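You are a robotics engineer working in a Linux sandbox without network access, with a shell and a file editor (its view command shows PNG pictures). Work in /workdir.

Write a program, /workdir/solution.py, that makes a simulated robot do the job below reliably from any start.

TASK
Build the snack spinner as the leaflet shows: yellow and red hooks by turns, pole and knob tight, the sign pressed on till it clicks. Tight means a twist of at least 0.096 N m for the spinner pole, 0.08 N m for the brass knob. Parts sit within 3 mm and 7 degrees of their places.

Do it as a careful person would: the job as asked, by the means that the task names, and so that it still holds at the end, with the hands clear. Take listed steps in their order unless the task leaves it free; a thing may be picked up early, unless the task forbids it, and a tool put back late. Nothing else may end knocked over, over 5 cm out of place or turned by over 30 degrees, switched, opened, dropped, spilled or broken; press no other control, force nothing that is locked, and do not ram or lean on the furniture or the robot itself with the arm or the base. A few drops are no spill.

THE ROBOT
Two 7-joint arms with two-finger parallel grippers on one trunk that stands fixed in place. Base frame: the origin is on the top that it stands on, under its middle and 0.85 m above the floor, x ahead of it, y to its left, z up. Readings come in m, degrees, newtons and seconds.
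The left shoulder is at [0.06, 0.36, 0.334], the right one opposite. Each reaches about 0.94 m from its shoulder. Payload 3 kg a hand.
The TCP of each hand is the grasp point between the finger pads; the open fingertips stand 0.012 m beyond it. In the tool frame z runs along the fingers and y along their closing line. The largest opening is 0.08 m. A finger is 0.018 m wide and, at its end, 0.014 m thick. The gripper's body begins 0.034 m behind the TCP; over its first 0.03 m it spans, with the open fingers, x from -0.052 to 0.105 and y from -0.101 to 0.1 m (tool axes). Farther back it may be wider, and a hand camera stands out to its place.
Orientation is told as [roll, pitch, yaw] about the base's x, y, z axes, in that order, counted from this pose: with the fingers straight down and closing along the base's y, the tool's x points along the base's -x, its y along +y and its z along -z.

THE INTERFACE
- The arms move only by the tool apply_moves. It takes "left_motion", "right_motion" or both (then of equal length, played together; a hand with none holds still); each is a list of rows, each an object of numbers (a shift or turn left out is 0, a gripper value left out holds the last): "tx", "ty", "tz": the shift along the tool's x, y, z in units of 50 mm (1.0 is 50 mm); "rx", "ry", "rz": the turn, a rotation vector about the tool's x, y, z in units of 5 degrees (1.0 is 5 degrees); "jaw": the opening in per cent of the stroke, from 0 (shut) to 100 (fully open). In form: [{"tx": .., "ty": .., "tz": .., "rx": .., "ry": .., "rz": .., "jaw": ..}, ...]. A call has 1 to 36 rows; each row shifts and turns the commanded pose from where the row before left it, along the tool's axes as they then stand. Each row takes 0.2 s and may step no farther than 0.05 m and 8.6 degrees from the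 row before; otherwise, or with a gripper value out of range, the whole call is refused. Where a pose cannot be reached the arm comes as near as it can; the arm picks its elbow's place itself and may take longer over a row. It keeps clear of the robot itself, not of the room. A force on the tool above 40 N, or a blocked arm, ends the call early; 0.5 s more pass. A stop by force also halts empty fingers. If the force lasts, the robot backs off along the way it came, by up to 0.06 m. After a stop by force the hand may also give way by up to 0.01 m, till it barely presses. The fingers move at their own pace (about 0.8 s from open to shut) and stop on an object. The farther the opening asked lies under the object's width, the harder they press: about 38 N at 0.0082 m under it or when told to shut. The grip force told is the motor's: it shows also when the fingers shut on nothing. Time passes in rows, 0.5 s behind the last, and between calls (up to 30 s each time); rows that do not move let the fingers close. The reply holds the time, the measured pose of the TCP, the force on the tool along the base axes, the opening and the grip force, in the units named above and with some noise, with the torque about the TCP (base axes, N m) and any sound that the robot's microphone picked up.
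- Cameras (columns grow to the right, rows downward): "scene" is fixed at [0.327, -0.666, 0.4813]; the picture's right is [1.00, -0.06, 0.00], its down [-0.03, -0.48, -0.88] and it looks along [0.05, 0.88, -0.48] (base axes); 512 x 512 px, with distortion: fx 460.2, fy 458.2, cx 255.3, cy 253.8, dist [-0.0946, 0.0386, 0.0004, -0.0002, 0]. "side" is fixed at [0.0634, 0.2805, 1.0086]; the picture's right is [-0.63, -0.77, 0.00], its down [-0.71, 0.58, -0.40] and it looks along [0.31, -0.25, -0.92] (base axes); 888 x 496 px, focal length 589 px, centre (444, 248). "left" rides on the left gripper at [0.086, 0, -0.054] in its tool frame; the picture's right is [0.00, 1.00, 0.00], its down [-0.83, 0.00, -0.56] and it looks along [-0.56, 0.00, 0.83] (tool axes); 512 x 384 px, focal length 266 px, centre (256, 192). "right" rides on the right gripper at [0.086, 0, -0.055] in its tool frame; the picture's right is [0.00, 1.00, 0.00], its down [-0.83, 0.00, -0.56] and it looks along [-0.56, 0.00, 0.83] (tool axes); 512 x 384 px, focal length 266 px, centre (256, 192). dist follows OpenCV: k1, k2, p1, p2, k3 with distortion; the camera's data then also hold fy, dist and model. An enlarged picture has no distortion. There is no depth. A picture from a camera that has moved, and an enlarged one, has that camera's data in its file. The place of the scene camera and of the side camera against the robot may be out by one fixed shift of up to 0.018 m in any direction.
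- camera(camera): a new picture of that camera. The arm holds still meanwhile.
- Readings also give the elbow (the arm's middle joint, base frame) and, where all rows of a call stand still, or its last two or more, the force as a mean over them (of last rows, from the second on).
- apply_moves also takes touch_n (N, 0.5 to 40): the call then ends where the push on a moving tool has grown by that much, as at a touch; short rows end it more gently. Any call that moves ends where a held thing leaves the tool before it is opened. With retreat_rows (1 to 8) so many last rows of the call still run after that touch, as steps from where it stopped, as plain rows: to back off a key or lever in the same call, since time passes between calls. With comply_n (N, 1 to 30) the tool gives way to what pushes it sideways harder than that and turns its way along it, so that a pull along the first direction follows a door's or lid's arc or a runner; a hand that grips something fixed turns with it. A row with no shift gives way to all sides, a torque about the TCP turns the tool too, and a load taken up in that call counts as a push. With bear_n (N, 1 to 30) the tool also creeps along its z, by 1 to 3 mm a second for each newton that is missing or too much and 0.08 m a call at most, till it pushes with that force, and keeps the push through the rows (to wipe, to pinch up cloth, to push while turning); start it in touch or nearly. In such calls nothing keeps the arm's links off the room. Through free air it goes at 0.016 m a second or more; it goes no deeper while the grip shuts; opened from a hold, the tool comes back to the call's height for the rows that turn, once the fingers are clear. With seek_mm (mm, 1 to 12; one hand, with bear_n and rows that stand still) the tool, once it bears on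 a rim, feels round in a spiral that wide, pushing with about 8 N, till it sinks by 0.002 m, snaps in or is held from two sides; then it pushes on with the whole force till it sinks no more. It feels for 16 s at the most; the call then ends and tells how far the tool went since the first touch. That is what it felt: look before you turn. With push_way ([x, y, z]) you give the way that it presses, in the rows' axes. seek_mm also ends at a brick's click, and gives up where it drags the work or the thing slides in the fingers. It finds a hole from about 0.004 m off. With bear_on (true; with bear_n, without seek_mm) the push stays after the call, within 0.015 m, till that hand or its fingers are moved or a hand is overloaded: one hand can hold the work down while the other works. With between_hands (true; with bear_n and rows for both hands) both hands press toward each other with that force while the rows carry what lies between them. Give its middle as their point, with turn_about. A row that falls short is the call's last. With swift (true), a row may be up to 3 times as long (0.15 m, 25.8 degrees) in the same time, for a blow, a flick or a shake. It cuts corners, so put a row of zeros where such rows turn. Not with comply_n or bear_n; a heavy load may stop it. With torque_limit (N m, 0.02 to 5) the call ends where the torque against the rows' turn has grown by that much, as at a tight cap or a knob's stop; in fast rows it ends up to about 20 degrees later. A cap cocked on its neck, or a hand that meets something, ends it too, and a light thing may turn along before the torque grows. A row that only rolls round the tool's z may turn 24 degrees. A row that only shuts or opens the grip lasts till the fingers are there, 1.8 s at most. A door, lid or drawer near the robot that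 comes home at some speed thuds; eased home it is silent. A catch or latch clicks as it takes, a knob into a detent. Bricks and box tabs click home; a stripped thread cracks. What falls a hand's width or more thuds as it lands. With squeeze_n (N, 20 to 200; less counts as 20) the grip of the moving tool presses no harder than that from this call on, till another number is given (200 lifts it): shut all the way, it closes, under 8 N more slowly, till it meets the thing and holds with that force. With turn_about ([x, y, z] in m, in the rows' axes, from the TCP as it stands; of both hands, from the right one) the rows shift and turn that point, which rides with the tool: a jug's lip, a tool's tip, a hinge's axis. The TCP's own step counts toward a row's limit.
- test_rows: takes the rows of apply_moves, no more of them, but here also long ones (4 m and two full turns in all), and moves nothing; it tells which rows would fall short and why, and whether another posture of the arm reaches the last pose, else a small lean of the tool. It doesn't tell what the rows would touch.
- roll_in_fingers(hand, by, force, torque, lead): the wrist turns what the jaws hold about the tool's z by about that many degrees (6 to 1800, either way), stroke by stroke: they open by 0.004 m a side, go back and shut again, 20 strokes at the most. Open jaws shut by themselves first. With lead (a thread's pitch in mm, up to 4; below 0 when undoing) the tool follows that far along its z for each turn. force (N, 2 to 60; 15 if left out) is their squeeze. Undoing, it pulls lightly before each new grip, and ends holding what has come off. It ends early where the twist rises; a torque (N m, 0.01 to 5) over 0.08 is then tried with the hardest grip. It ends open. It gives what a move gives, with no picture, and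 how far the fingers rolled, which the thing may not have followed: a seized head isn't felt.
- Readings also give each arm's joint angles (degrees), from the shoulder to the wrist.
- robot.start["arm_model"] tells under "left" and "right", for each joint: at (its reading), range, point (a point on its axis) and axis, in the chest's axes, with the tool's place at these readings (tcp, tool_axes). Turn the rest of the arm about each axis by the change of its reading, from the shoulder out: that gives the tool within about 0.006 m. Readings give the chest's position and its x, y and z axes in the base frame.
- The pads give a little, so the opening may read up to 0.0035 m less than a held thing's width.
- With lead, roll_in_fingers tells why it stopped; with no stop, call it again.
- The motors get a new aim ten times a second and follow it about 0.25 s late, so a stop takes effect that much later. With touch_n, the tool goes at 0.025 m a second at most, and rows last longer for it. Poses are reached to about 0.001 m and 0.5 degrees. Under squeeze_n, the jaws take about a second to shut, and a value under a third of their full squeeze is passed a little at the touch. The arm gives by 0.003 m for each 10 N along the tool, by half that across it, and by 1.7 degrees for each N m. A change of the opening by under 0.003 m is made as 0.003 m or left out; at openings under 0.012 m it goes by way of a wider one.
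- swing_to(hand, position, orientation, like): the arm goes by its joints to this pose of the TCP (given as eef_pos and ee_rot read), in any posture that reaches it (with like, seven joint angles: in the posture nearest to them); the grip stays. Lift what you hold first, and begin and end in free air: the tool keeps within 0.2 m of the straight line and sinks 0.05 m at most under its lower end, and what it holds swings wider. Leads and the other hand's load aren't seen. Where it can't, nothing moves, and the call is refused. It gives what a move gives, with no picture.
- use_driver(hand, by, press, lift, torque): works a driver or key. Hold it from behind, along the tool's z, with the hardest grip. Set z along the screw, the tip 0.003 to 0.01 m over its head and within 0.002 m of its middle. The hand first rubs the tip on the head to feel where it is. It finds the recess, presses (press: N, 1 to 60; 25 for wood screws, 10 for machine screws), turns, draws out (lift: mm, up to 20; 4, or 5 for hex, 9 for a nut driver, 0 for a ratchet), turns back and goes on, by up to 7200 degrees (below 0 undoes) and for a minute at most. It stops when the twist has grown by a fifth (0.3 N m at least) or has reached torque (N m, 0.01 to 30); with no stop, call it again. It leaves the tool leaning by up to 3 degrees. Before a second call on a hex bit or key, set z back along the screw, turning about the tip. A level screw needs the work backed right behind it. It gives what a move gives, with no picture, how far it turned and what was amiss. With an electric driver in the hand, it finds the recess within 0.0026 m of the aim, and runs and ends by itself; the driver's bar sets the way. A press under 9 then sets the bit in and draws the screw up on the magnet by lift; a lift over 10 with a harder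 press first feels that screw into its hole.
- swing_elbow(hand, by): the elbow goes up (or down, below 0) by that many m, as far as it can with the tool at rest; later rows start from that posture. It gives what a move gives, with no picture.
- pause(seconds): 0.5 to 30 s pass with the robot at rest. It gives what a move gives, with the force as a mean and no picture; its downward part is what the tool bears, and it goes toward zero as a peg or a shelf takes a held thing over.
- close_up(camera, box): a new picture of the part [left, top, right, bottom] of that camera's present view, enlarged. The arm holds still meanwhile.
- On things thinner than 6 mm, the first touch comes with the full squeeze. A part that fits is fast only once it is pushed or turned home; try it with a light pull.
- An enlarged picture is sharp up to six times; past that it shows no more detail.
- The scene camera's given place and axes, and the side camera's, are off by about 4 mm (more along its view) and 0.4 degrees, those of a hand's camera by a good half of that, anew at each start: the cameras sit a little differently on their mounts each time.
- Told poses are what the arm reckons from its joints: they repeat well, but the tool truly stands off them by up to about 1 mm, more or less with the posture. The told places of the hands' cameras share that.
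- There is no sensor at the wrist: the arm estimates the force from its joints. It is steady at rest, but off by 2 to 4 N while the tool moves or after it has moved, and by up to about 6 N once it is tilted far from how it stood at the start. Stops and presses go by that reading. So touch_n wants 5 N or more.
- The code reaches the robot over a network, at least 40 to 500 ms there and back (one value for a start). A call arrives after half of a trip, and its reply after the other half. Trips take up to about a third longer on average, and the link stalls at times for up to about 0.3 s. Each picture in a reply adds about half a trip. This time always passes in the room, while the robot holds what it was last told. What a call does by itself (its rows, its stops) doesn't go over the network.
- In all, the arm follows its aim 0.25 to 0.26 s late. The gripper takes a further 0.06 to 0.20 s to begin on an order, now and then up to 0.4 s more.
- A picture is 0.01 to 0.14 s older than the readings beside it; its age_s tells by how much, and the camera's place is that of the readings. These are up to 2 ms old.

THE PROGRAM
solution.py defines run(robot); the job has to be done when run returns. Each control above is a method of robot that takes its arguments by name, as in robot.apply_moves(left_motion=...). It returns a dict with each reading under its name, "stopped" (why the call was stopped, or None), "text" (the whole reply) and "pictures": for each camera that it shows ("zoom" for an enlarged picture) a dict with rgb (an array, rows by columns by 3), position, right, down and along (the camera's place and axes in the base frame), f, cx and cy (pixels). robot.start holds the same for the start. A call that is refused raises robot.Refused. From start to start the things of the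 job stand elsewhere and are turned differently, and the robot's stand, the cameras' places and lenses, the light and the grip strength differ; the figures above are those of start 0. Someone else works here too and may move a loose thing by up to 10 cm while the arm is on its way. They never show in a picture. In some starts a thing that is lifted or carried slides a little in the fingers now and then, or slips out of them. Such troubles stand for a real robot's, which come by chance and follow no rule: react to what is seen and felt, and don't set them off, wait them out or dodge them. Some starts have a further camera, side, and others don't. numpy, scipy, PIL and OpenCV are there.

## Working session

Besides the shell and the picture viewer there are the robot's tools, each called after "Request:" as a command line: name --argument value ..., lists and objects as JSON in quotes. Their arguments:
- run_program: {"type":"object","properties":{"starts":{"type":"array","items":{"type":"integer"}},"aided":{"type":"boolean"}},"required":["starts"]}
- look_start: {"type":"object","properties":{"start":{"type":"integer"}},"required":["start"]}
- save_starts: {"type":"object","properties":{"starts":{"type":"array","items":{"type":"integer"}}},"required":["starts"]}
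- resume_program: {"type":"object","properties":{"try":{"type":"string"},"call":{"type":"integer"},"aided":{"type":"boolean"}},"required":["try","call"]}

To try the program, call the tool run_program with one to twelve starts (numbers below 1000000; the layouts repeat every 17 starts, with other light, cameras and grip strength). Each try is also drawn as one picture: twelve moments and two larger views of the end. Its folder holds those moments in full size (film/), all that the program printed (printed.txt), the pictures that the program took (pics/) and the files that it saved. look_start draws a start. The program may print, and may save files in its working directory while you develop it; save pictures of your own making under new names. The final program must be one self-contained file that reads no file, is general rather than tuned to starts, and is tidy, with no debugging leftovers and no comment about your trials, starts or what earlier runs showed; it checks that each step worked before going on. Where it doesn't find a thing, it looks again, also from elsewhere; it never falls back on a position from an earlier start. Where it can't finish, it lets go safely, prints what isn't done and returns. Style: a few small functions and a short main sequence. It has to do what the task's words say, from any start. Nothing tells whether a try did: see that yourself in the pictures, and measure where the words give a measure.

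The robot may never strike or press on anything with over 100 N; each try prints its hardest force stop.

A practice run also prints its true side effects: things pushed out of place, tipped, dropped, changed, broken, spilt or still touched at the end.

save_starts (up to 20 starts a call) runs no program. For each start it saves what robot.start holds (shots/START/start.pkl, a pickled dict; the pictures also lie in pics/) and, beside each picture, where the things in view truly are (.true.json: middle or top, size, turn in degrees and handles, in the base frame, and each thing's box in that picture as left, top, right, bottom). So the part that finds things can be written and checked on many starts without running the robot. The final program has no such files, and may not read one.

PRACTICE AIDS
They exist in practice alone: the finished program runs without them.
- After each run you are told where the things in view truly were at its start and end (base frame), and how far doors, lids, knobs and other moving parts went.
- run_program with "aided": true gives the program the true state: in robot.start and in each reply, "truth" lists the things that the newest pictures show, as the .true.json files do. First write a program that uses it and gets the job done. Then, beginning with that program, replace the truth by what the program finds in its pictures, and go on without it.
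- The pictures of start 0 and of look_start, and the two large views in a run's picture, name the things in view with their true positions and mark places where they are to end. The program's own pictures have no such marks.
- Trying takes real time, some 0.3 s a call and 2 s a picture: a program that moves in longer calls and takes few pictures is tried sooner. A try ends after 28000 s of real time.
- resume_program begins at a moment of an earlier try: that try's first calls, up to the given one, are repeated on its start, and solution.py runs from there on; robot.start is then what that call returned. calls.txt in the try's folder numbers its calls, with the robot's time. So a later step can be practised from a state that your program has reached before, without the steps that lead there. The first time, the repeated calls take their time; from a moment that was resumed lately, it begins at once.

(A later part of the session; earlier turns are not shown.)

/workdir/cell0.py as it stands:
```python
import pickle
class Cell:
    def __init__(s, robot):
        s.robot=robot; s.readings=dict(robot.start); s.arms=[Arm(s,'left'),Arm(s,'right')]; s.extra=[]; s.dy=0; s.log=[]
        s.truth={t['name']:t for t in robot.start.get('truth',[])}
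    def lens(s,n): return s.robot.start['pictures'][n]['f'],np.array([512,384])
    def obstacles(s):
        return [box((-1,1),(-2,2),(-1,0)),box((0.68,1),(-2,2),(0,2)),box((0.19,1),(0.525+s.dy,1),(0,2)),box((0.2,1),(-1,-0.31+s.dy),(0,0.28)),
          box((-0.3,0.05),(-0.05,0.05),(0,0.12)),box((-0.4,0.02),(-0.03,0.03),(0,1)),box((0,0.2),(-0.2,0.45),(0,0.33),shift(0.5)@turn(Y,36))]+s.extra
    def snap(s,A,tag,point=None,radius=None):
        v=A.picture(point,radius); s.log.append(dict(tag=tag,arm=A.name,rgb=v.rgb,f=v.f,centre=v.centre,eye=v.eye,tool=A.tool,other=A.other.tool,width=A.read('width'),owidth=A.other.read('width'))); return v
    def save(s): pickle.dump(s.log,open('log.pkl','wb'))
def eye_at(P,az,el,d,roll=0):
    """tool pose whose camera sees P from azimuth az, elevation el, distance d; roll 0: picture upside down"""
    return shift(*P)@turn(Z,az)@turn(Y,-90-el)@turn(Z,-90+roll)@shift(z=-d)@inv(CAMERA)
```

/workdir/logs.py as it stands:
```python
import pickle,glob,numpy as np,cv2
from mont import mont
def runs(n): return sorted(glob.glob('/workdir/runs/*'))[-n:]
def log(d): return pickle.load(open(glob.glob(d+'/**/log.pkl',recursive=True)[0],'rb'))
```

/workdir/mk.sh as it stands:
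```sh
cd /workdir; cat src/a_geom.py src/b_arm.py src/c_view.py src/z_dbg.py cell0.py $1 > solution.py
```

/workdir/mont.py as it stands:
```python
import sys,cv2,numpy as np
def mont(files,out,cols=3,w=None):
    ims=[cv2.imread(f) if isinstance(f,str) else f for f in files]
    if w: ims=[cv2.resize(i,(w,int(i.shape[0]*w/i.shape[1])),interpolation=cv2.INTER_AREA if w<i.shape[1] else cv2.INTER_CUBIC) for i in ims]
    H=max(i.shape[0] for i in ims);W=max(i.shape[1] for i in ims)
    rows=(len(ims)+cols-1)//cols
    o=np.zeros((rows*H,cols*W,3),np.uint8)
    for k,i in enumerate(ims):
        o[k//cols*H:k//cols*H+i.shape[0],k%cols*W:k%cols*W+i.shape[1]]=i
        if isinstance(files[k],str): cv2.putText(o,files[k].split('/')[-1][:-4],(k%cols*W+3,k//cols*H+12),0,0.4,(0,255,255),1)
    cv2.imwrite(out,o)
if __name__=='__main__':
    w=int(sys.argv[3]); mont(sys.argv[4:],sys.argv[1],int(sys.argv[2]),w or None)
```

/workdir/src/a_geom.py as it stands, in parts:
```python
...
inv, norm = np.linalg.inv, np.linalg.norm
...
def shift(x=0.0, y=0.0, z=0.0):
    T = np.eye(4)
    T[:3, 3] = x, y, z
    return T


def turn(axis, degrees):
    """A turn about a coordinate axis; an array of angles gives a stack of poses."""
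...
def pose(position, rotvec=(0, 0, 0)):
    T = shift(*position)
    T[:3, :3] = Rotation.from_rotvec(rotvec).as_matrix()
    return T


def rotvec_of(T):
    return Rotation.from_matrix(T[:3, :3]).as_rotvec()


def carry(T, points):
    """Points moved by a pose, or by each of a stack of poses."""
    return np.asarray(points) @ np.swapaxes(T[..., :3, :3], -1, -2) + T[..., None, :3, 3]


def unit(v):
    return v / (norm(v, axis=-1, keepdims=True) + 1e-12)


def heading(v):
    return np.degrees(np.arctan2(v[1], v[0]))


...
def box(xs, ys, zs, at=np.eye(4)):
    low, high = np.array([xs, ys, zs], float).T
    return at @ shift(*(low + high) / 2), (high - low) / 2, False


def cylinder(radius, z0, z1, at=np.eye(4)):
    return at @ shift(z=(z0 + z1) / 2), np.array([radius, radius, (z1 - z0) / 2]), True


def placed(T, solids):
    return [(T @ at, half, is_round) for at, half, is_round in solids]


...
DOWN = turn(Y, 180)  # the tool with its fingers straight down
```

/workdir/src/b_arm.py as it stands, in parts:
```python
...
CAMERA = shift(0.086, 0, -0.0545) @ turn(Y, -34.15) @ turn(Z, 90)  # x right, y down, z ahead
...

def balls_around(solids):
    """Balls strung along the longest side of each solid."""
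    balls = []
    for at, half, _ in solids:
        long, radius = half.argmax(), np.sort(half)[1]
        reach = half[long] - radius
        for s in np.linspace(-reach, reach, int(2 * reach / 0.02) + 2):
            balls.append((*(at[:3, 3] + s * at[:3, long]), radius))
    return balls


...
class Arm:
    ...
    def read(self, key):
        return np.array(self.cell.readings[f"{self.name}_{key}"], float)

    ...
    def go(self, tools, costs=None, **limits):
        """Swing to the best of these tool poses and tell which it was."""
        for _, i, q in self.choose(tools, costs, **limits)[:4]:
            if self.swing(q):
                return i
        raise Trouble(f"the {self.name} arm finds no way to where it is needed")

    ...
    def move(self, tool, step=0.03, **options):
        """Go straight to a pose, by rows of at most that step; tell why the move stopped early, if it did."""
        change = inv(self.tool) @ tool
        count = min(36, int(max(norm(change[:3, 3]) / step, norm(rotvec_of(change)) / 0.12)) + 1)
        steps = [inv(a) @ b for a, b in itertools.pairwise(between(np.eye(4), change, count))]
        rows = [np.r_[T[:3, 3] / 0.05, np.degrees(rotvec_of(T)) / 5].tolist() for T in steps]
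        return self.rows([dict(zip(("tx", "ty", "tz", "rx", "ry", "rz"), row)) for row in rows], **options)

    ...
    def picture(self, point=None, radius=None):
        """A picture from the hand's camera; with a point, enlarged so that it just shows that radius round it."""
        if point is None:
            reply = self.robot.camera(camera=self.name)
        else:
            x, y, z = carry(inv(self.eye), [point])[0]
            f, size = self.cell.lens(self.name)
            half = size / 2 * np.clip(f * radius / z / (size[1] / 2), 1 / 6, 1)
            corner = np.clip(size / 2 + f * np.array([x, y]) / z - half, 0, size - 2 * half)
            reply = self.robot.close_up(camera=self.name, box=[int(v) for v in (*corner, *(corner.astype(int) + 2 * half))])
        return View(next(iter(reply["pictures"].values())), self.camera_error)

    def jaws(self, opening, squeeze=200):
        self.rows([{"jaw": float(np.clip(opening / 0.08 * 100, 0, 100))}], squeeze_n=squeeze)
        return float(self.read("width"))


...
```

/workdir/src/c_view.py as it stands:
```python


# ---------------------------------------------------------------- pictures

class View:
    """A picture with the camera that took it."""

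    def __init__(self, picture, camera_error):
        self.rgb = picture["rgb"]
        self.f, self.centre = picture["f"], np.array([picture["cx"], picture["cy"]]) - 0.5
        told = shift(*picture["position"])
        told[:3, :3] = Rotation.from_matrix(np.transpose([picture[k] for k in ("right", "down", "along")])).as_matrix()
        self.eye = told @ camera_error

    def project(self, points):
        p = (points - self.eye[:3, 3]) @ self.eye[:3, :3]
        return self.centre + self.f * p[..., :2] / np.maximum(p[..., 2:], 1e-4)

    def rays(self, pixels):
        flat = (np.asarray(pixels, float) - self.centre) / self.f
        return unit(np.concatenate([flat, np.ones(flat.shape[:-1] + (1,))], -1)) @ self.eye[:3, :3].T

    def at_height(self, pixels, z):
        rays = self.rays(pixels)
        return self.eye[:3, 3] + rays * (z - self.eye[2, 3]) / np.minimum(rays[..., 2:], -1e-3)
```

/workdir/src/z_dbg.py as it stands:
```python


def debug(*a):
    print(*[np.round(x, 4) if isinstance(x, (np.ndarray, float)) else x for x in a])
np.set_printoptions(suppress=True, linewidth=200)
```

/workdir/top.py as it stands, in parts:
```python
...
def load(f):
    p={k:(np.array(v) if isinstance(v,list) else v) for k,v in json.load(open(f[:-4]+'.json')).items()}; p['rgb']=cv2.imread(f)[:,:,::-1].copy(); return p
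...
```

View /tmp/m.png

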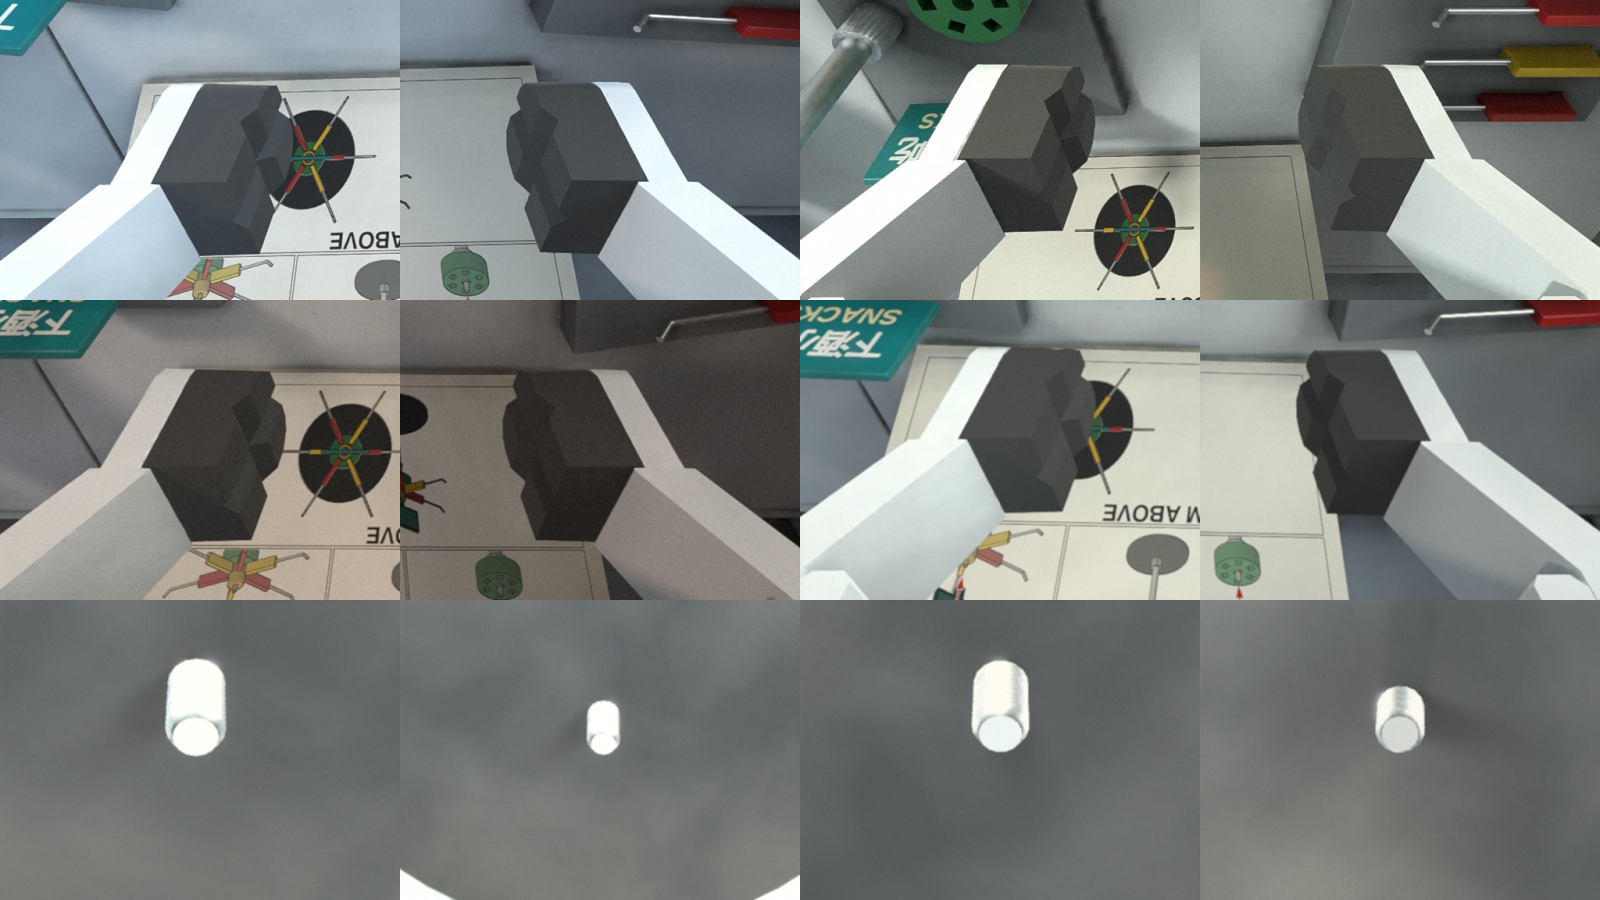

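```bash
cd /workdir; cat >> src/c_view.py <<'E'

    def sample(self, pixels, blur):
        if blur not in self.blurred:
            self.blurred[blur] = cv2.GaussianBlur(np.sqrt(self.rgb.astype(np.float32) + 8) * 16, (0, 0), blur)
        pixels = pixels.astype(np.float32)
        return cv2.remap(self.blurred[blur], pixels[..., 0], pixels[..., 1], cv2.INTER_LINEAR, borderMode=cv2.BORDER_REPLICATE)

    def shows(self, points, border=4):
        pixels = self.project(points)
        return ((pixels > border) & (pixels < np.array(self.rgb.shape[1::-1]) - border)).all(-1)


def hidden(points, eye, solids):
    """Which points lie behind one of the solids, seen from the eye."""
    behind = np.zeros(len(points), bool)
    for at, half, is_round in solids:
        half = half - 0.0001
        p = (points - at[:3, 3]) @ at[:3, :3]
        d = (eye - points) @ at[:3, :3] + 1e-12
        low, high = np.sort([(-half - p) / d, (half - p) / d], 0)
        enter, leave = np.maximum(low.max(1), 0), np.minimum(high.min(1), 1)
        if is_round:
            a, b = (d[:, :2] ** 2).sum(1), (p[:, :2] * d[:, :2]).sum(1)
            root = np.sqrt(np.maximum(b * b - a * ((p[:, :2] ** 2).sum(1) - half[0] ** 2), 0))
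            enter, leave = np.maximum(enter, (-b - root) / a), np.minimum(leave, (-b + root) / a)
        behind |= enter < leave
    return behind


def line(a, b, spacing):
    """Points along a straight edge, each followed by the edge's direction."""
    a, b = np.array(a, float), np.array(b, float)
    count = int(norm(b - a) / spacing)
    return np.c_[a + np.outer((np.arange(count) + 0.5) / max(count, 1), b - a), np.tile(unit(b - a), (count, 1))]


def edges_of(solid, eye, spacing):
    """The rims, corners and outline of a solid."""
    at, half, is_round = solid
    if is_round:
        radius, _, height = half
        a = np.linspace(0, 2 * np.pi, int(2 * np.pi * radius / spacing) + 6, endpoint=False)
        edges = [np.c_[radius * np.cos(a), radius * np.sin(a), z + 0 * a, -np.sin(a), np.cos(a), 0 * a] for z in {-height, height}]
        x, y, _ = carry(inv(at), [eye])[0]
        for side in (-1, 1) if np.hypot(x, y) > radius else ():
            b = np.arctan2(y, x) + side * np.arccos(radius / np.hypot(x, y))
            edges.append(line(*[(radius * np.cos(b), radius * np.sin(b), z) for z in (-height, height)], spacing))
    else:
        corners = sorted(set(itertools.product(*zip(-half, half))))
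        edges = [line(a, b, spacing) for a, b in itertools.combinations(corners, 2) if np.count_nonzero(np.subtract(a, b)) == 1]
    edges = np.concatenate(edges)
    return np.c_[carry(at, edges[:, :3]), edges[:, 3:] @ at[:3, :3].T]


class Shape:
    """A part: its solids, and flat marks on them (the mouths of holes) that only add edges."""

    def __init__(self, solids, marks=()):
        self.solids, self.marks = list(solids), list(marks)
        self.middle = np.mean([at[:3, 3] for at, _, _ in self.solids or self.marks], 0)

    def outline(self, T, view, screens=()):
        """Points on the edges that the view shows (in the part's frame), with the edges' normals in the picture."""
        eye = carry(inv(T), [view.eye[:3, 3]])[0]
        spacing = max(0.0003, 5 * norm(eye - self.middle) / view.f)
        edges = np.concatenate([edges_of(solid, eye, spacing) for solid in self.solids + self.marks])
        points = carry(T, edges[:, :3])
        seen = view.shows(points) & ~hidden(points, view.eye[:3, 3], placed(T, self.solids) + view.screens + list(screens))
        along = unit(view.project(points + 1e-4 * edges[:, 3:] @ T[:3, :3].T) - view.project(points))
        return edges[seen, :3], along[seen, ::-1] * [1, -1]


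def find_edges(view, pixels, normals, reach):
    """For each pixel the offset along its normal to the likeliest edge, and how clear that edge is (0 to 1)."""
    steps = np.arange(-reach - 2, reach + 3) * 1.0
    along = normals[:, ::-1] * [1, -1]
    spots = pixels[:, None] + steps[:, None] * normals[:, None]
    profile = sum(view.sample(spots + s * along[:, None], 0.9 if reach < 8 else 1.4) for s in (-2, 0, 2)) / 3
    slope = norm(profile[:, 2:] - profile[:, :-2], axis=-1) / 2
    left, middle, right = slope[:, :-2], slope[:, 1:-1], slope[:, 2:]
    clear = middle ** 2 / (middle ** 2 + 3.0 ** 2) * (middle >= left) * (middle >= right)
    best = (clear * middle ** 0.25 * np.exp(-(steps[2:-2] / reach) ** 2)).argmax(1)
    pick = np.arange(len(best)), best
    offset = steps[2:-2][best] + 0.5 * (left - right)[pick] / np.minimum((left - 2 * middle + right)[pick], -1e-6)
    return offset, clear[pick]


def fit(shape, T, views, play, reaches=(12, 8, 5, 3, 2, 2), screens=(), prior=None):
    """Refine a part's pose until its edges lie on those in the views.

    play holds how far the part may be from its prior pose: along (m) and about (degrees) its own x, y and z.
    The result is the pose and the share of the edges that were found there.
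    """
    prior = T if prior is None else prior
    weight = 1 / np.maximum(np.r_[play[:3], np.radians(play[3:])], 1e-7) ** 2
    quality = 0.0
    for reach in reaches:
        slopes, gaps, clears = [], [], []
        for view in views:
            points, normals = shape.outline(T, view, screens)
            if len(points) == 0:
                continue
            pixels = view.project(carry(T, points))
            offset, clear = find_edges(view, pixels, normals, reach)
            nudged = view.project(carry(T @ NUDGES, points))
            slopes.append(((nudged - pixels) * normals).sum(-1).T / 1e-6)
            gaps.append(offset)
            clears.append(clear)
        if sum(map(len, gaps)) < 15:
            return T, 0.0
        slopes, gaps, clears = map(np.concatenate, (slopes, gaps, clears))
        away = inv(prior) @ T
        away, step = np.r_[away[:3, 3], rotvec_of(away)], np.zeros(6)
        for scale in reach * np.array([1, 0.6, 0.4, 0.3]):
            trust = 0.2 * clears / (1 + ((gaps - slopes @ step) / scale) ** 2) ** 2
            step = np.linalg.solve(slopes.T * trust @ slopes + np.diag(weight), slopes.T * trust @ gaps - weight * away)
        T = T @ pose(step[:3], step[3:])
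        quality = np.mean(clears * np.exp(-(gaps - slopes @ step) ** 2 / 3))
    return T, quality


NUDGES = np.array([pose(v[:3], v[3:]) for v in np.eye(6) * 1e-6])
E
python3 - <<'E'
s=open('/workdir/src/c_view.py').read()
s=s.replace('''    def __init__(self, picture, camera_error):
        self.rgb = picture["rgb"]''','''    def __init__(self, picture, camera_error, screens):
        self.rgb, self.blurred, self.screens = picture["rgb"], {}, screens''')
open('/workdir/src/c_view.py','w').write(s)
s=open('/workdir/src/b_arm.py').read()
s=s.replace("return View(next(iter(reply[\"pictures\"].values())), self.camera_error)","""screens = [s for arm in self.cell.arms for s in placed(arm.tool, hand_solids(arm.read("width")))]
        return View(next(iter(reply["pictures"].values())), self.camera_error, screens)""")
s=s.replace('''def balls_around(''','''def hand_solids(opening):
    """The fingers and the palm, as far as they may hide things from a camera."""
    solids = [box((-0.021, 0.021), (-0.102, 0.102), (-0.1, -0.034))]
    for side in turn(Z, [0, 180]) @ shift(y=opening / 2):
        solids += [box((-0.0095, 0.0095), (0, 0.0145), (-0.007, 0.0125), side),
                   box((-0.011, 0.011), (0.006, 0.027), (-0.035, -0.006), side)]
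    return solids


def balls_around(''')
open('/workdir/src/b_arm.py','w').write(s)
E
cat >> logs.py <<'E'
for f in ('a_geom','b_arm','c_view','z_dbg'): exec(open(f'/workdir/src/{f}.py').read())
def view_of(e,err=np.eye(4),hands=True):
    v=View.__new__(View); v.rgb=e['rgb']; v.f=e['f']; v.centre=e['centre']; v.eye=e['eye']@err; v.blurred={}
    v.screens=placed(e['tool'],hand_solids(e['width']))+placed(e['other'],hand_solids(e['owidth'])) if hands else []
    return v
def draw(v,items,k=1,crop=None):
    im=cv2.resize(v.rgb[:,:,::-1],None,fx=k,fy=k,interpolation=cv2.INTER_CUBIC).copy()
    for sh,T in items:
        p,n=sh.outline(T,v)
        for u in v.project(carry(T,p)): cv2.circle(im,tuple(int(x) for x in ((u+0.5)*k-0.5)*16),12,(255,0,255),-1,cv2.LINE_AA,4)
    return im
E
cat > cal.py <<'E'
from logs import *
from scipy.optimize import least_squares
ERR={}
for d in sorted(glob.glob('runs/007*')):
    l=log(d)
    for arm in ('right','left'):
        es=[e for e in l if e['tag']=='stud' and e['arm']==arm]; obs=[]
        for e in es:
            g=e['rgb'].astype(float).mean(2); bg=np.median(g); m=(g>bg+0.3*(g[120:260,160:350].max()-bg)).astype(np.uint8)
            m=cv2.morphologyEx(m,cv2.MORPH_CLOSE,np.ones((5,5)))
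            cs=cv2.findContours(m,cv2.RETR_EXTERNAL,cv2.CHAIN_APPROX_NONE)[0]
            cs=[c for c in cs if cv2.contourArea(c)>300]; c=min(cs,key=lambda c:norm(c.mean((0,1))-[256,192]))
            M=cv2.moments(cv2.convexHull(c)); obs.append([M['m10']/M['m00'],M['m01']/M['m00']])
        P0=view_of(es[0]).at_height(obs[0],0.028)
        def res(x):
            r=[]
            for e,o in zip(es,obs):
                v=view_of(e,pose(x[:3],x[3:6])); r+=list((v.project(x[6:])-o)*norm(x[6:]-v.eye[:3,3])/v.f/0.0002)
            return np.r_[r,x[:3]/0.003,x[3:6]/0.005]
        s=least_squares(res,np.r_[np.zeros(6),P0],x_scale=0.001)
        sd=np.sqrt(np.diag(inv(s.jac.T@s.jac)))
        print(d[-7:],arm,'t',(s.x[:3]*1000).round(2),'r',np.degrees(s.x[3:6]).round(2),'P',(s.x[6:]*1000).round(2),'rms mm',(np.sqrt((s.fun[:-6]**2).mean())*0.2).round(2),'sd',(sd[:3]*1000).round(2),np.degrees(sd[3:6]).round(2))
        ERR[d,arm]=pose(s.x[:3],s.x[3:6])
pickle.dump(ERR,open('err.pkl','wb'))
E
python3 cal.py
```

```text
start12 right t [ 1.39 -3.2   0.26] r [-0.17  0.13  0.03] P [369.08  94.72  28.75] rms mm 0.11 sd [0.33 0.34 2.98] [0.09 0.09 0.28]
start12 left t [0.75 0.56 0.75] r [-0.1  -0.06  0.02] P [369.28  93.93  28.93] rms mm 0.22 sd [0.33 0.34 2.97] [0.09 0.09 0.29]
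_start3 right t [ 1.19 -0.81 -0.  ] r [-0.1   0.24  0.07] P [274.17 103.43  28.77] rms mm 0.16 sd [0.33 0.34 2.99] [0.09 0.09 0.28]
_start3 left t [-0.23  1.05  0.29] r [-0.15 -0.04  0.01] P [273.19 104.11  28.89] rms mm 0.15 sd [0.33 0.34 2.99] [0.09 0.09 0.29]
_start4 right t [ 1.92 -0.65  0.47] r [-0.14  0.11  0.01] P [362.31 115.37  29.11] rms mm 0.11 sd [0.33 0.34 2.97] [0.09 0.09 0.28]
_start4 left t [2.47 1.3  0.69] r [ 0.12 -0.13  0.01] P [362.08 115.43  28.98] rms mm 0.12 sd [0.33 0.35 2.98] [0.09 0.09 0.28]
_start8 right t [1.8  1.55 0.28] r [-0.02  0.01 -0.02] P [362.86 165.14  28.7 ] rms mm 0.2 sd [0.33 0.35 2.98] [0.09 0.09 0.28]
_start8 left t [3.01 0.49 1.28] r [-0.27 -0.1   0.05] P [362.64 165.64  29.02] rms mm 0.23 sd [0.33 0.34 2.97] [0.09 0.09 0.28]
```

```bash
cd /workdir; cat > e1.py <<'E'
def run(robot):
    c=Cell(robot); L,R=c.arms
    tr=lambda n: np.array(c.truth[n]['centre'])
    P=tr('spinner foot')*[1,1,0]+[0,0,0.036]
    pole=tr('spinner pole'); sg=tr('snack sign')
    base=[cylinder(0.02,0,0.21,shift(*pole[:2])),cylinder(0.05,0,0.08,shift(*sg[:2])),box((0,1),(-1,1),(0,0.045))]
    c.extra=base
    L.move(shift(0.45,0.38,0.38)@DOWN)
    for A in (R,L):
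        for az,el,d,roll,ox,oy in [(180,56,0.16,0,30,0),(180,56,0.16,0,-30,0),(180,56,0.3,0,0,0),(120,56,0.17,0,25,-20),(60,70,0.15,0,-25,-20),(-120,56,0.17,0,0,20),(-60,70,0.15,0,0,-25),(180,85,0.15,0,0,20),(180,40,0.2,0,0,-25),(180,70,0.2,30,-30,0),(180,70,0.2,-30,30,0),(180,56,0.13,0,0,0)]:
            try: A.go([eye_at(P,az,el,d,roll)@CAMERA@turn(Y,ox)@turn(X,oy)@inv(CAMERA)])
            except Trouble as e: print(e,az,el); continue
            c.snap(A,'stud',P,0.01)
            if d==0.3:
                for w in (0.03,0.08):
                    A.jaws(w)
                    for s in (-1,1): c.snap(A,'finger',carry(A.tool,[(0.005,s*(w/2+0.006),0)])[0],0.016)
        if A is R:
          for n,rad in (('spinner foot',0.09),('bearing ring',0.02),('spinner hub',0.04),('brass knob',0.03),('snack sign',0.055)):
            for azs,el in (((180,150,-150,120),80),((180,150,120),45),((90,60,120),45)):
                try: A.go([eye_at(tr(n),az,el,d,r) for d in (0.17,0.22,0.28) for az in azs for r in (0,60,-60)],np.repeat([0,1,2.],3*len(azs)))
                except Trouble as e: print(e,n,el); continue
                c.snap(A,n,tr(n),rad)
          A.go([eye_at([0.33,-0.12,0],180,70,0.35,0)]); c.snap(A,'board',[0.33,-0.12,0],0.12)
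          A.go([eye_at([0.33,-0.12,0],90,50,0.3,0)]); c.snap(A,'board',[0.33,-0.12,0],0.12)
        A.go([shift(0.45,-0.2 if A is R else 0.38,0.4)@DOWN])
    c.save()
E
sh mk.sh e1.py
```

```text
(no output)
```

Request:
run_program --starts '[3,20]' --aided true

```text
start 3: the program ran to its end; ended at 192 s after 129 calls; force stops 0; side effects: none; picture: runs/008_start3/film.png
truly, at the start (base frame, m): spinner foot middle [0.274, 0.104, 0.018], turned -131.0 degrees; bearing ring middle [0.259, -0.153, 0.014], turned 135.0 degrees; spinner hub middle [0.356, -0.095, 0.021], turned -87.0 degrees; yellow hook middle [0.245, 0.354, 0.023], turned -90.0 degrees; yellow hook middle [0.285, 0.354, 0.023], turned -90.0 degrees; red hook middle [0.325, 0.354, 0.023], turned -90.0 degrees; red hook middle [0.365, 0.354, 0.023], turned -90.0 degrees; yellow hook middle [0.405, 0.354, 0.023], turned -90.0 degrees; red hook middle [0.445, 0.354, 0.023], turned -90.0 degrees; spinner pole middle [0.389, -0.163, 0.106], turned -87.0 degrees; brass knob middle [0.325, -0.174, 0.023], turned 39.0 degrees; snack sign middle [0.447, -0.116, 0.042], turned -87.0 degrees; spinner leaflet middle [0.62, 0.066, 0.133], turned -88.0 degrees; right curtain middle [0.176, 0.723, 0.359], slid to 0.6446 (shut 0.0, open 0.806); hook board middle [0.345, 0.35, 0.011], turned -90.0 degrees; bean packet middle [0.18, 0.59, 0.06], turned -90.0 degrees
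truly, at the end (base frame, m): spinner foot middle [0.274, 0.104, 0.018], turned -131.0 degrees; bearing ring middle [0.259, -0.153, 0.014], turned 135.0 degrees; spinner hub middle [0.356, -0.095, 0.021], turned -87.0 degrees; yellow hook middle [0.245, 0.354, 0.023], turned -90.0 degrees; yellow hook middle [0.285, 0.354, 0.023], turned -90.0 degrees; red hook middle [0.325, 0.354, 0.023], turned -90.0 degrees; red hook middle [0.365, 0.354, 0.023], turned -90.0 degrees; yellow hook middle [0.405, 0.354, 0.023], turned -90.0 degrees; red hook middle [0.445, 0.354, 0.023], turned -90.0 degrees; spinner pole middle [0.389, -0.163, 0.106], turned -87.0 degrees; brass knob middle [0.325, -0.174, 0.023], turned 39.0 degrees; snack sign middle [0.447, -0.116, 0.042], turned -87.0 degrees; crown cap middle [0.49, -0.343, 0.273], turned -52.0 degrees; crown cap middle [0.392, -0.351, 0.273], turned -76.0 degrees; crown cap middle [0.596, -0.413, 0.273], turned -78.0 degrees; beer bottle middle [0.49, -0.343, 0.137], turned -52.0 degrees
truly, parts that move: right curtain slides from 0 (shut) to 806 (open) mm: 644.6 at the start, 644.6 to 644.6 on the way, 644.6 at the end; ring pull turns from 0 (shut) to 85 (open) degrees: -0 at the start, -0 to -0 on the way, -0 at the end
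the right arm finds no way to where it is needed 180 40
the left arm finds no way to where it is needed 180 40

start 20: the program ran to its end; ended at 216 s after 129 calls; force stops 0; side effects: none; picture: runs/008_start20/film.png
truly, at the start (base frame, m): spinner foot middle [0.274, 0.104, 0.018], turned -131.0 degrees; bearing ring middle [0.259, -0.153, 0.014], turned 135.0 degrees; spinner hub middle [0.356, -0.095, 0.021], turned -87.0 degrees; yellow hook middle [0.245, 0.354, 0.023], turned -90.0 degrees; yellow hook middle [0.285, 0.354, 0.023], turned -90.0 degrees; red hook middle [0.325, 0.354, 0.023], turned -90.0 degrees; red hook middle [0.365, 0.354, 0.023], turned -90.0 degrees; yellow hook middle [0.405, 0.354, 0.023], turned -90.0 degrees; red hook middle [0.445, 0.354, 0.023], turned -90.0 degrees; spinner pole middle [0.389, -0.163, 0.106], turned -87.0 degrees; brass knob middle [0.325, -0.174, 0.023], turned 39.0 degrees; snack sign middle [0.447, -0.116, 0.042], turned -87.0 degrees; spinner leaflet middle [0.62, 0.066, 0.133], turned -88.0 degrees; right curtain middle [0.176, 0.723, 0.359], slid to 0.6446 (shut 0.0, open 0.806); hook board middle [0.345, 0.35, 0.011], turned -90.0 degrees; bean packet middle [0.18, 0.59, 0.06], turned -90.0 degrees
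truly, at the end (base frame, m): spinner foot middle [0.274, 0.104, 0.018], turned -131.0 degrees; bearing ring middle [0.259, -0.153, 0.014], turned 135.0 degrees; spinner hub middle [0.356, -0.095, 0.021], turned -87.0 degrees; yellow hook middle [0.245, 0.354, 0.023], turned -90.0 degrees; yellow hook middle [0.285, 0.354, 0.023], turned -90.0 degrees; red hook middle [0.325, 0.354, 0.023], turned -90.0 degrees; red hook middle [0.365, 0.354, 0.023], turned -90.0 degrees; yellow hook middle [0.405, 0.354, 0.023], turned -90.0 degrees; red hook middle [0.445, 0.354, 0.023], turned -90.0 degrees; spinner pole middle [0.389, -0.163, 0.106], turned -87.0 degrees; brass knob middle [0.325, -0.174, 0.023], turned 39.0 degrees; snack sign middle [0.447, -0.116, 0.042], turned -87.0 degrees; crown cap middle [0.49, -0.343, 0.273], turned -52.0 degrees; crown cap middle [0.392, -0.351, 0.273], turned -76.0 degrees; crown cap middle [0.596, -0.413, 0.273], turned -78.0 degrees; crown cap middle [0.421, -0.485, 0.273], turned -98.0 degrees
truly, parts that move: right curtain slides from 0 (shut) to 806 (open) mm: 644.6 at the start, 644.6 to 644.6 on the way, 644.6 at the end; ring pull turns from 0 (shut) to 85 (open) degrees: -0 at the start, -0 to -0 on the way, -0 at the end
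the right arm finds no way to where it is needed 180 40
the left arm finds no way to where it is needed 180 40
```

```bash
cd /workdir; sed -i "s/runs\/007\*/runs\/008*/" cal.py; python3 cal.py; python3 - <<'E'
from logs import *
l=log('runs/008_start3')
es=[e for e in l if e['tag'] not in('finger','stud')]
print([e['tag'] for e in es])
mont([e['rgb'][:,:,::-1] for e in es[1:]],'/tmp/m.png',4,400)
E
```

```text
start20 right t [ 0.1   2.22 -2.13] r [ 0.35  0.02 -0.07] P [273.26 102.72  28.43] rms mm 0.54 sd [0.23 0.25 0.12] [0.07 0.07 0.04]
start20 left t [ 1.28  2.78 -1.92] r [0.05 0.02 0.25] P [272.95 103.08  26.99] rms mm 0.45 sd [0.23 0.25 0.12] [0.07 0.07 0.04]
_start3 right t [ 1.85 -0.89 -4.23] r [-0.04  0.09 -0.07] P [274.12 103.5   27.96] rms mm 0.23 sd [0.23 0.25 0.12] [0.07 0.07 0.04]
_start3 left t [-0.23  0.44 -0.01] r [-0.27 -0.09  0.  ] P [273.16 104.07  28.37] rms mm 0.18 sd [0.23 0.25 0.12] [0.07 0.07 0.04]
['spinner foot', 'spinner foot', 'spinner foot', 'bearing ring', 'bearing ring', 'bearing ring', 'spinner hub', 'spinner hub', 'spinner hub', 'brass knob', 'brass knob', 'brass knob', 'snack sign', 'snack sign', 'snack sign', 'board', 'board']
```

View /tmp/m.png

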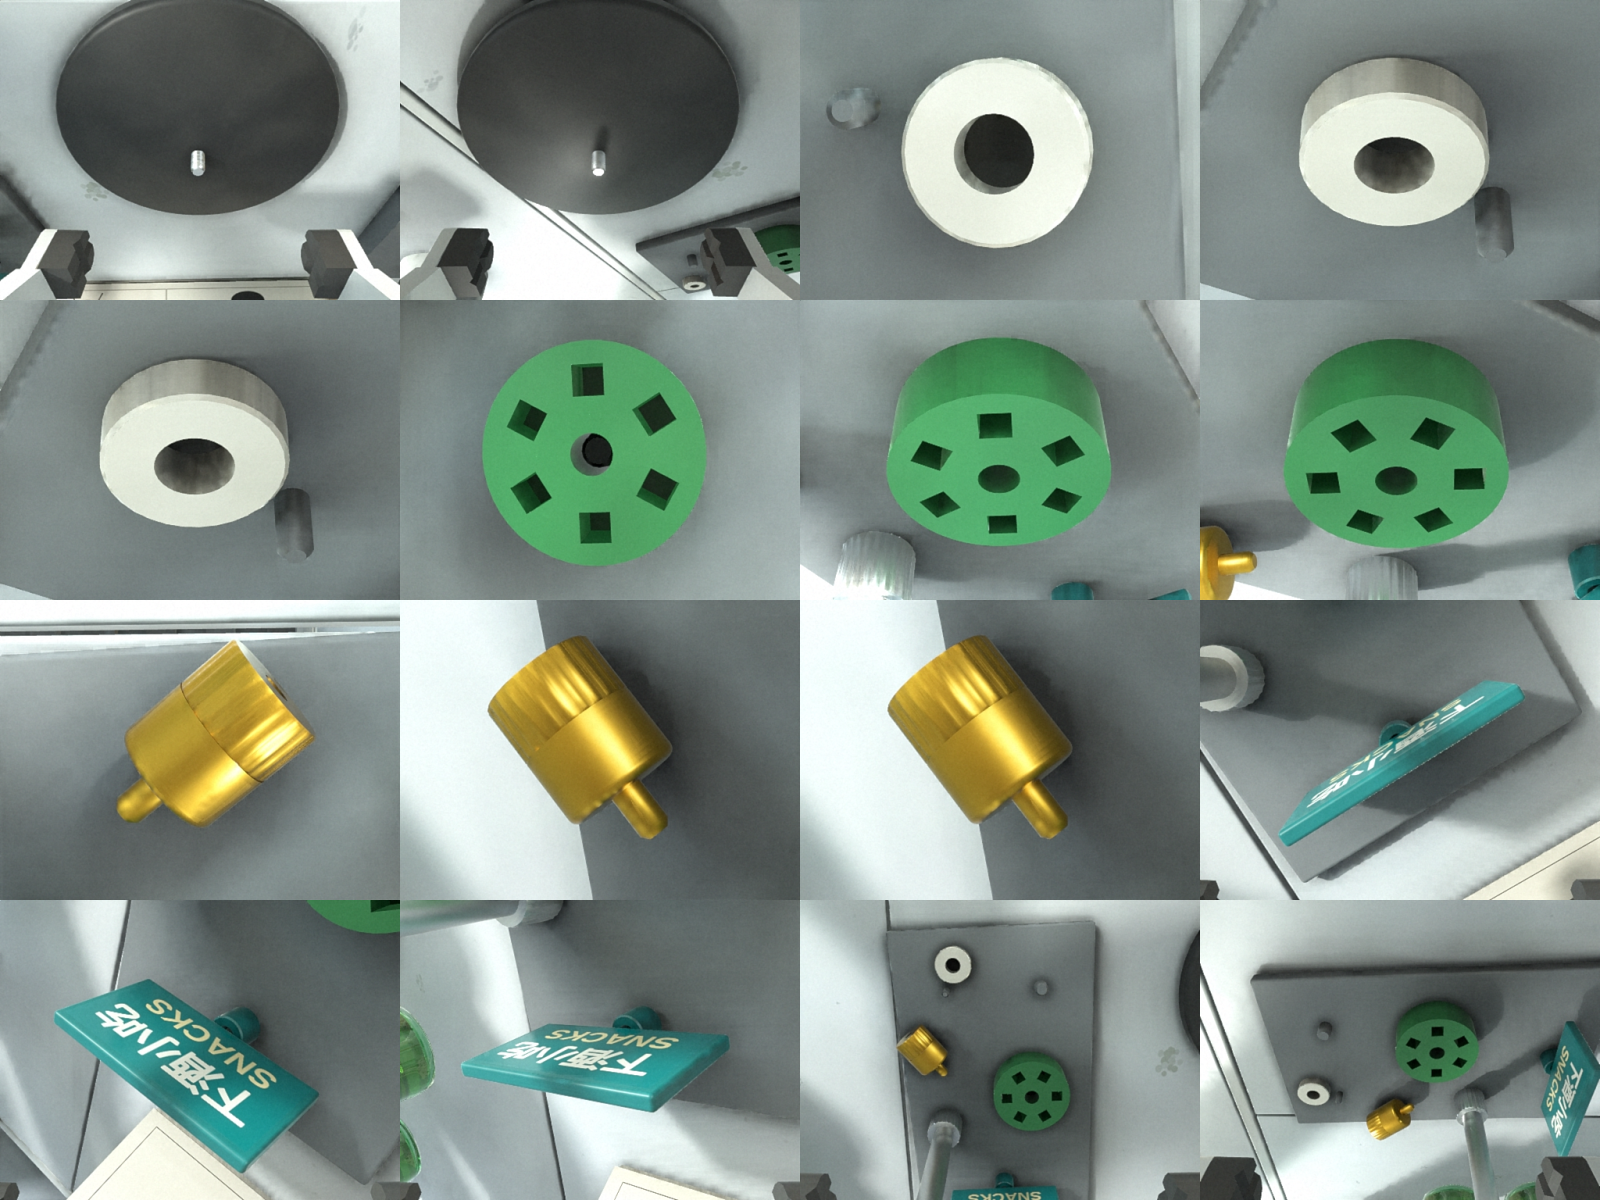

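```bash
cd /workdir; cat runs/008_start20/pics/000_right.json; echo; for i in $(seq 0 16); do python3 -c "
import json;print($i,[ (json.load(open('shots/$i/pics/000_%s.json'%k)).get('dist'),json.load(open('shots/$i/pics/000_%s.json'%k))['f']) for k in ('left','right')],end=';')"; done; echo
cat > dims.py <<'E'
from logs import *
from scipy.optimize import least_squares
def fit_dims(make,x0,Ts,groups,names=None,rounds=(6,4,3,2,2,2),lock=None,verbose=True):
    """make(x)->Shape; Ts: poses; groups: views per pose; fits dims (mm) and poses"""
    x=np.array(x0,float); Ts=list(Ts); n=len(x)
    for reach in rounds:
        J=[];g=[];c=[]
        for k,(T,vs) in enumerate(zip(Ts,groups)):
            for v in vs:
                sh=make(x); eye=carry(inv(T),[v.eye[:3,3]])[0]; sp=max(0.0003,5*norm(eye-sh.middle)/v.f)
                for si,so in enumerate(sh.solids+sh.marks):
                    e=edges_of(so,eye,sp); P=carry(T,e[:,:3])
                    seen=v.shows(P)&~hidden(P,v.eye[:3,3],placed(T,sh.solids)+v.screens)
                    if not seen.any(): continue
                    e=e[seen];P=P[seen]; px=v.project(P); al=unit(v.project(P+1e-4*e[:,3:]@T[:3,:3].T)-px); nr=al[:,::-1]*[1,-1]
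                    off,cl=find_edges(v,px,nr,reach); j=np.zeros((len(P),n+6*len(Ts)))
                    loc=carry(inv(so[0]),e[:,:3])/np.maximum(so[1],1e-9)
                    for i in range(n):
                        y=x.copy();y[i]+=1e-3;s2=make(y);s2=(s2.solids+s2.marks)[si]
                        j[:,i]=((v.project(carry(T@s2[0],loc*s2[1]))-px)*nr).sum(1)/1e-3
                    j[:,n+6*k:n+6*k+6]=((v.project(carry(T@NUDGES,e[:,:3]))-px)*nr).sum(-1).T/1e-6*np.array([1e-3]*3+[np.radians(1)]*3)
                    J.append(j);g.append(off);c.append(cl)
        J,g,c=map(np.concatenate,(J,g,c)); st=np.zeros(J.shape[1]); W=np.eye(J.shape[1])*1.0
        if lock is not None:
            for k in range(len(Ts)):
                for i in lock: W[n+6*k+i,n+6*k+i]=1e9
        for sc in reach*np.array([1,.6,.4,.3]):
            t=c/(1+((g-J@st)/sc)**2)**2; st=np.linalg.solve(J.T*t@J+W,J.T*t@g)
        x+=st[:n]
        for k in range(len(Ts)): s=st[n+6*k:n+6*k+6]; Ts[k]=Ts[k]@pose(s[:3]*1e-3,np.radians(s[3:]))
    if verbose: print({a:round(float(b),2) for a,b in zip(names or range(n),x)},'q',np.mean(c*np.exp(-(g-J@st)**2/3)).round(2),[ (T[:3,3]*1000).round(1) for T in Ts[:3]])
    return x,Ts
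m=1e-3
def cyl(r,a,b,at=np.eye(4)): return cylinder(r*m,a*m,b*m,at)
def bx(xs,ys,zs,at=np.eye(4)): return box(*[np.array(v)*m for v in (xs,ys,zs)],at)
E
cat > t.py <<'E'
from dims import *
ERR=pickle.load(open('err.pkl','rb'))
ims=[]
for d in ('runs/008_start3','runs/008_start20'):
    l=log(d); V=lambda tag:[view_of(e,ERR[d,'right']) for e in l if e['tag']==tag and e['arm']=='right']
    ring=lambda x:Shape([cyl(x[0],0,x[2])],[cyl(x[1],x[2],x[2])])
    vs=V('bearing ring'); T,q=fit(ring([13,5.3,8]),shift(0.259,-0.153,0.01),vs,[3e-3]*3+[0,0,0],(20,20,12,8,5,3))
    x,Ts=fit_dims(ring,[13,5.3,8],[T],[vs],['R','r','h'],lock=[5]); ims.append(draw(vs[1],[(ring(x),Ts[0])]))
    hub=lambda x:Shape([cyl(x[0],0,x[2])],[cyl(x[1],x[2],x[2])]+[bx((x[3]-x[4],x[3]+x[4]),(-x[5],x[5]),(x[2],x[2]),turn(Z,60*k)) for k in range(6)])
    x0=[29,5.5,22,19,4,4];vs=V('spinner hub'); T,q=fit(hub(x0),shift(0.356,-0.095,0.01)@turn(Z,3),vs,[3e-3]*3+[0,0,9],(20,20,12,8,5,3))
    x,Ts=fit_dims(hub,x0,[T],[vs],['R','r','h','hole r','hx','hy'],rounds=(10,6,4,3,2,2)); ims.append(draw(vs[1],[(hub(x),Ts[0])]))
    knob=lambda x:Shape([cyl(x[0],0,x[1]),cyl(x[2],x[1],x[3]),cyl(x[4],x[3],x[5])],[cyl(x[6],0,0)])
    x0=[13,15,12.5,29,3,41,4];vs=V('brass knob'); T,q=fit(knob(x0),shift(0.325,-0.174,0.023)@turn(Z,39)@turn(Y,90)@shift(z=-0.0205),vs,[3e-3]*3+[9,9,0],(20,20,12,8,5,3))
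    x,Ts=fit_dims(knob,x0,[T],[vs],['R','h1','R2','h2','pin','h','hole'],rounds=(10,6,4,3,2,2),lock=[5]); ims.append(draw(vs[0],[(knob(x),Ts[0])])); print(heading(Ts[0][:3,2]))
    sign=lambda x:Shape([cyl(x[0],0,x[1]),bx((-x[2],x[2]),(-x[3],x[3]),(x[4],x[5]))])
    x0=[7.5,12,44,2.5,14,64];vs=V('snack sign'); T,q=fit(sign(x0),shift(0.447,-0.116,0.01)@turn(Z,-87),vs,[3e-3]*3+[0,0,9],(20,20,12,8,5,3))
    x,Ts=fit_dims(sign,x0,[T],[vs],['R','h1','w','t','z0','z1'],rounds=(10,6,4,3,2,2)); ims.append(draw(vs[1],[(sign(x),Ts[0])]))
    foot=lambda x:Shape([cyl(x[0],0,x[1]),cyl(x[2],x[1],x[3]),cyl(x[4],x[1],x[5])])
    x0=[85,20,5,34.5,3.8,36];vs=V('spinner foot')+V('stud'); T,q=fit(foot(x0),shift(0.274,0.104,0.0),vs,[1e-3,1e-3,0,0,0,0],(8,5,3))
    x,Ts=fit_dims(foot,x0,[T],[vs],['R','h1','stud','h2','r2','h'],rounds=(10,6,4,3,2,2),lock=[2,3,4,5]); ims.append(draw(vs[6],[(foot(x),Ts[0])]));ims.append(draw(vs[1],[(foot(x),Ts[0])]))
mont(ims[:6],'/tmp/m.png',3)
E
python3 t.py
```

```text
{"position": [0.4723, 0.0513, 0.384], "right": [0.002, 1.0, -0.001], "down": [0.8271, -0.0011, 0.562], "along": [0.562, -0.0019, -0.8271], "f": 266.0, "cx": 256.0, "cy": 192.0, "age_s": 0.039}
0 [(None, 266.0), (None, 266.0)];1 [(None, 266.0), (None, 266.0)];2 [(None, 266.0), (None, 266.0)];3 [(None, 266.0), (None, 266.0)];4 [(None, 266.0), (None, 266.0)];5 [(None, 266.0), (None, 266.0)];6 [(None, 266.0), (None, 266.0)];7 [(None, 266.0), (None, 266.0)];8 [(None, 266.0), (None, 266.0)];9 [(None, 266.0), (None, 266.0)];10 [(None, 266.0), (None, 266.0)];11 [(None, 266.0), (None, 266.0)];12 [(None, 266.0), (None, 266.0)];13 [(None, 266.0), (None, 266.0)];14 [(None, 266.0), (None, 266.0)];15 [(None, 266.0), (None, 266.0)];16 [(None, 266.0), (None, 266.0)];
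{'R': 13.05, 'r': 5.53, 'h': 7.58} q 0.76 [array([ 258.7, -152.7,    9.3])]
{'R': 29.1, 'r': 5.45, 'h': 21.83, 'hole r': 18.64, 'hx': 4.0, 'hy': 5.41} q 0.54 [array([356.2, -95.2,   9.7])]
{'R': 13.03, 'h1': 13.91, 'R2': 13.02, 'h2': 29.41, 'pin': 3.28, 'h': 40.8, 'hole': 3.75} q 0.64 [array([ 309.6, -187.4,   22.1])]
40.13921177133563
{'R': 6.93, 'h1': 12.29, 'w': 43.87, 't': 2.17, 'z0': 14.53, 'z1': 63.04} q 0.75 [array([ 446.1, -115.7,   10. ])]
{'R': 84.68, 'h1': 15.5, 'stud': 4.21, 'h2': 33.41, 'r2': 3.35, 'h': 35.21} q 0.34 [array([274.1, 103.9,  -0. ])]
{'R': 13.02, 'r': 5.28, 'h': 6.84} q 0.67 [array([ 258.7, -152.9,   10.9])]
{'R': 28.96, 'r': 5.45, 'h': 21.84, 'hole r': 18.67, 'hx': 3.78, 'hy': 4.15} q 0.59 [array([355.8, -95.5,  10.7])]
{'R': 13.05, 'h1': 13.92, 'R2': 13.01, 'h2': 28.89, 'pin': 1.7, 'h': 40.63, 'hole': 2.71} q 0.62 [array([ 309.6, -187.5,   22.5])]
41.1150793436382
{'R': 7.02, 'h1': 14.07, 'w': 44.03, 't': 2.2, 'z0': 14.51, 'z1': 63.13} q 0.77 [array([ 446.1, -116. ,   10.1])]
{'R': 84.34, 'h1': 15.97, 'stud': 4.4, 'h2': 33.5, 'r2': 3.52, 'h': 35.49} q 0.32 [array([274. , 103.5,  -0. ])]
```

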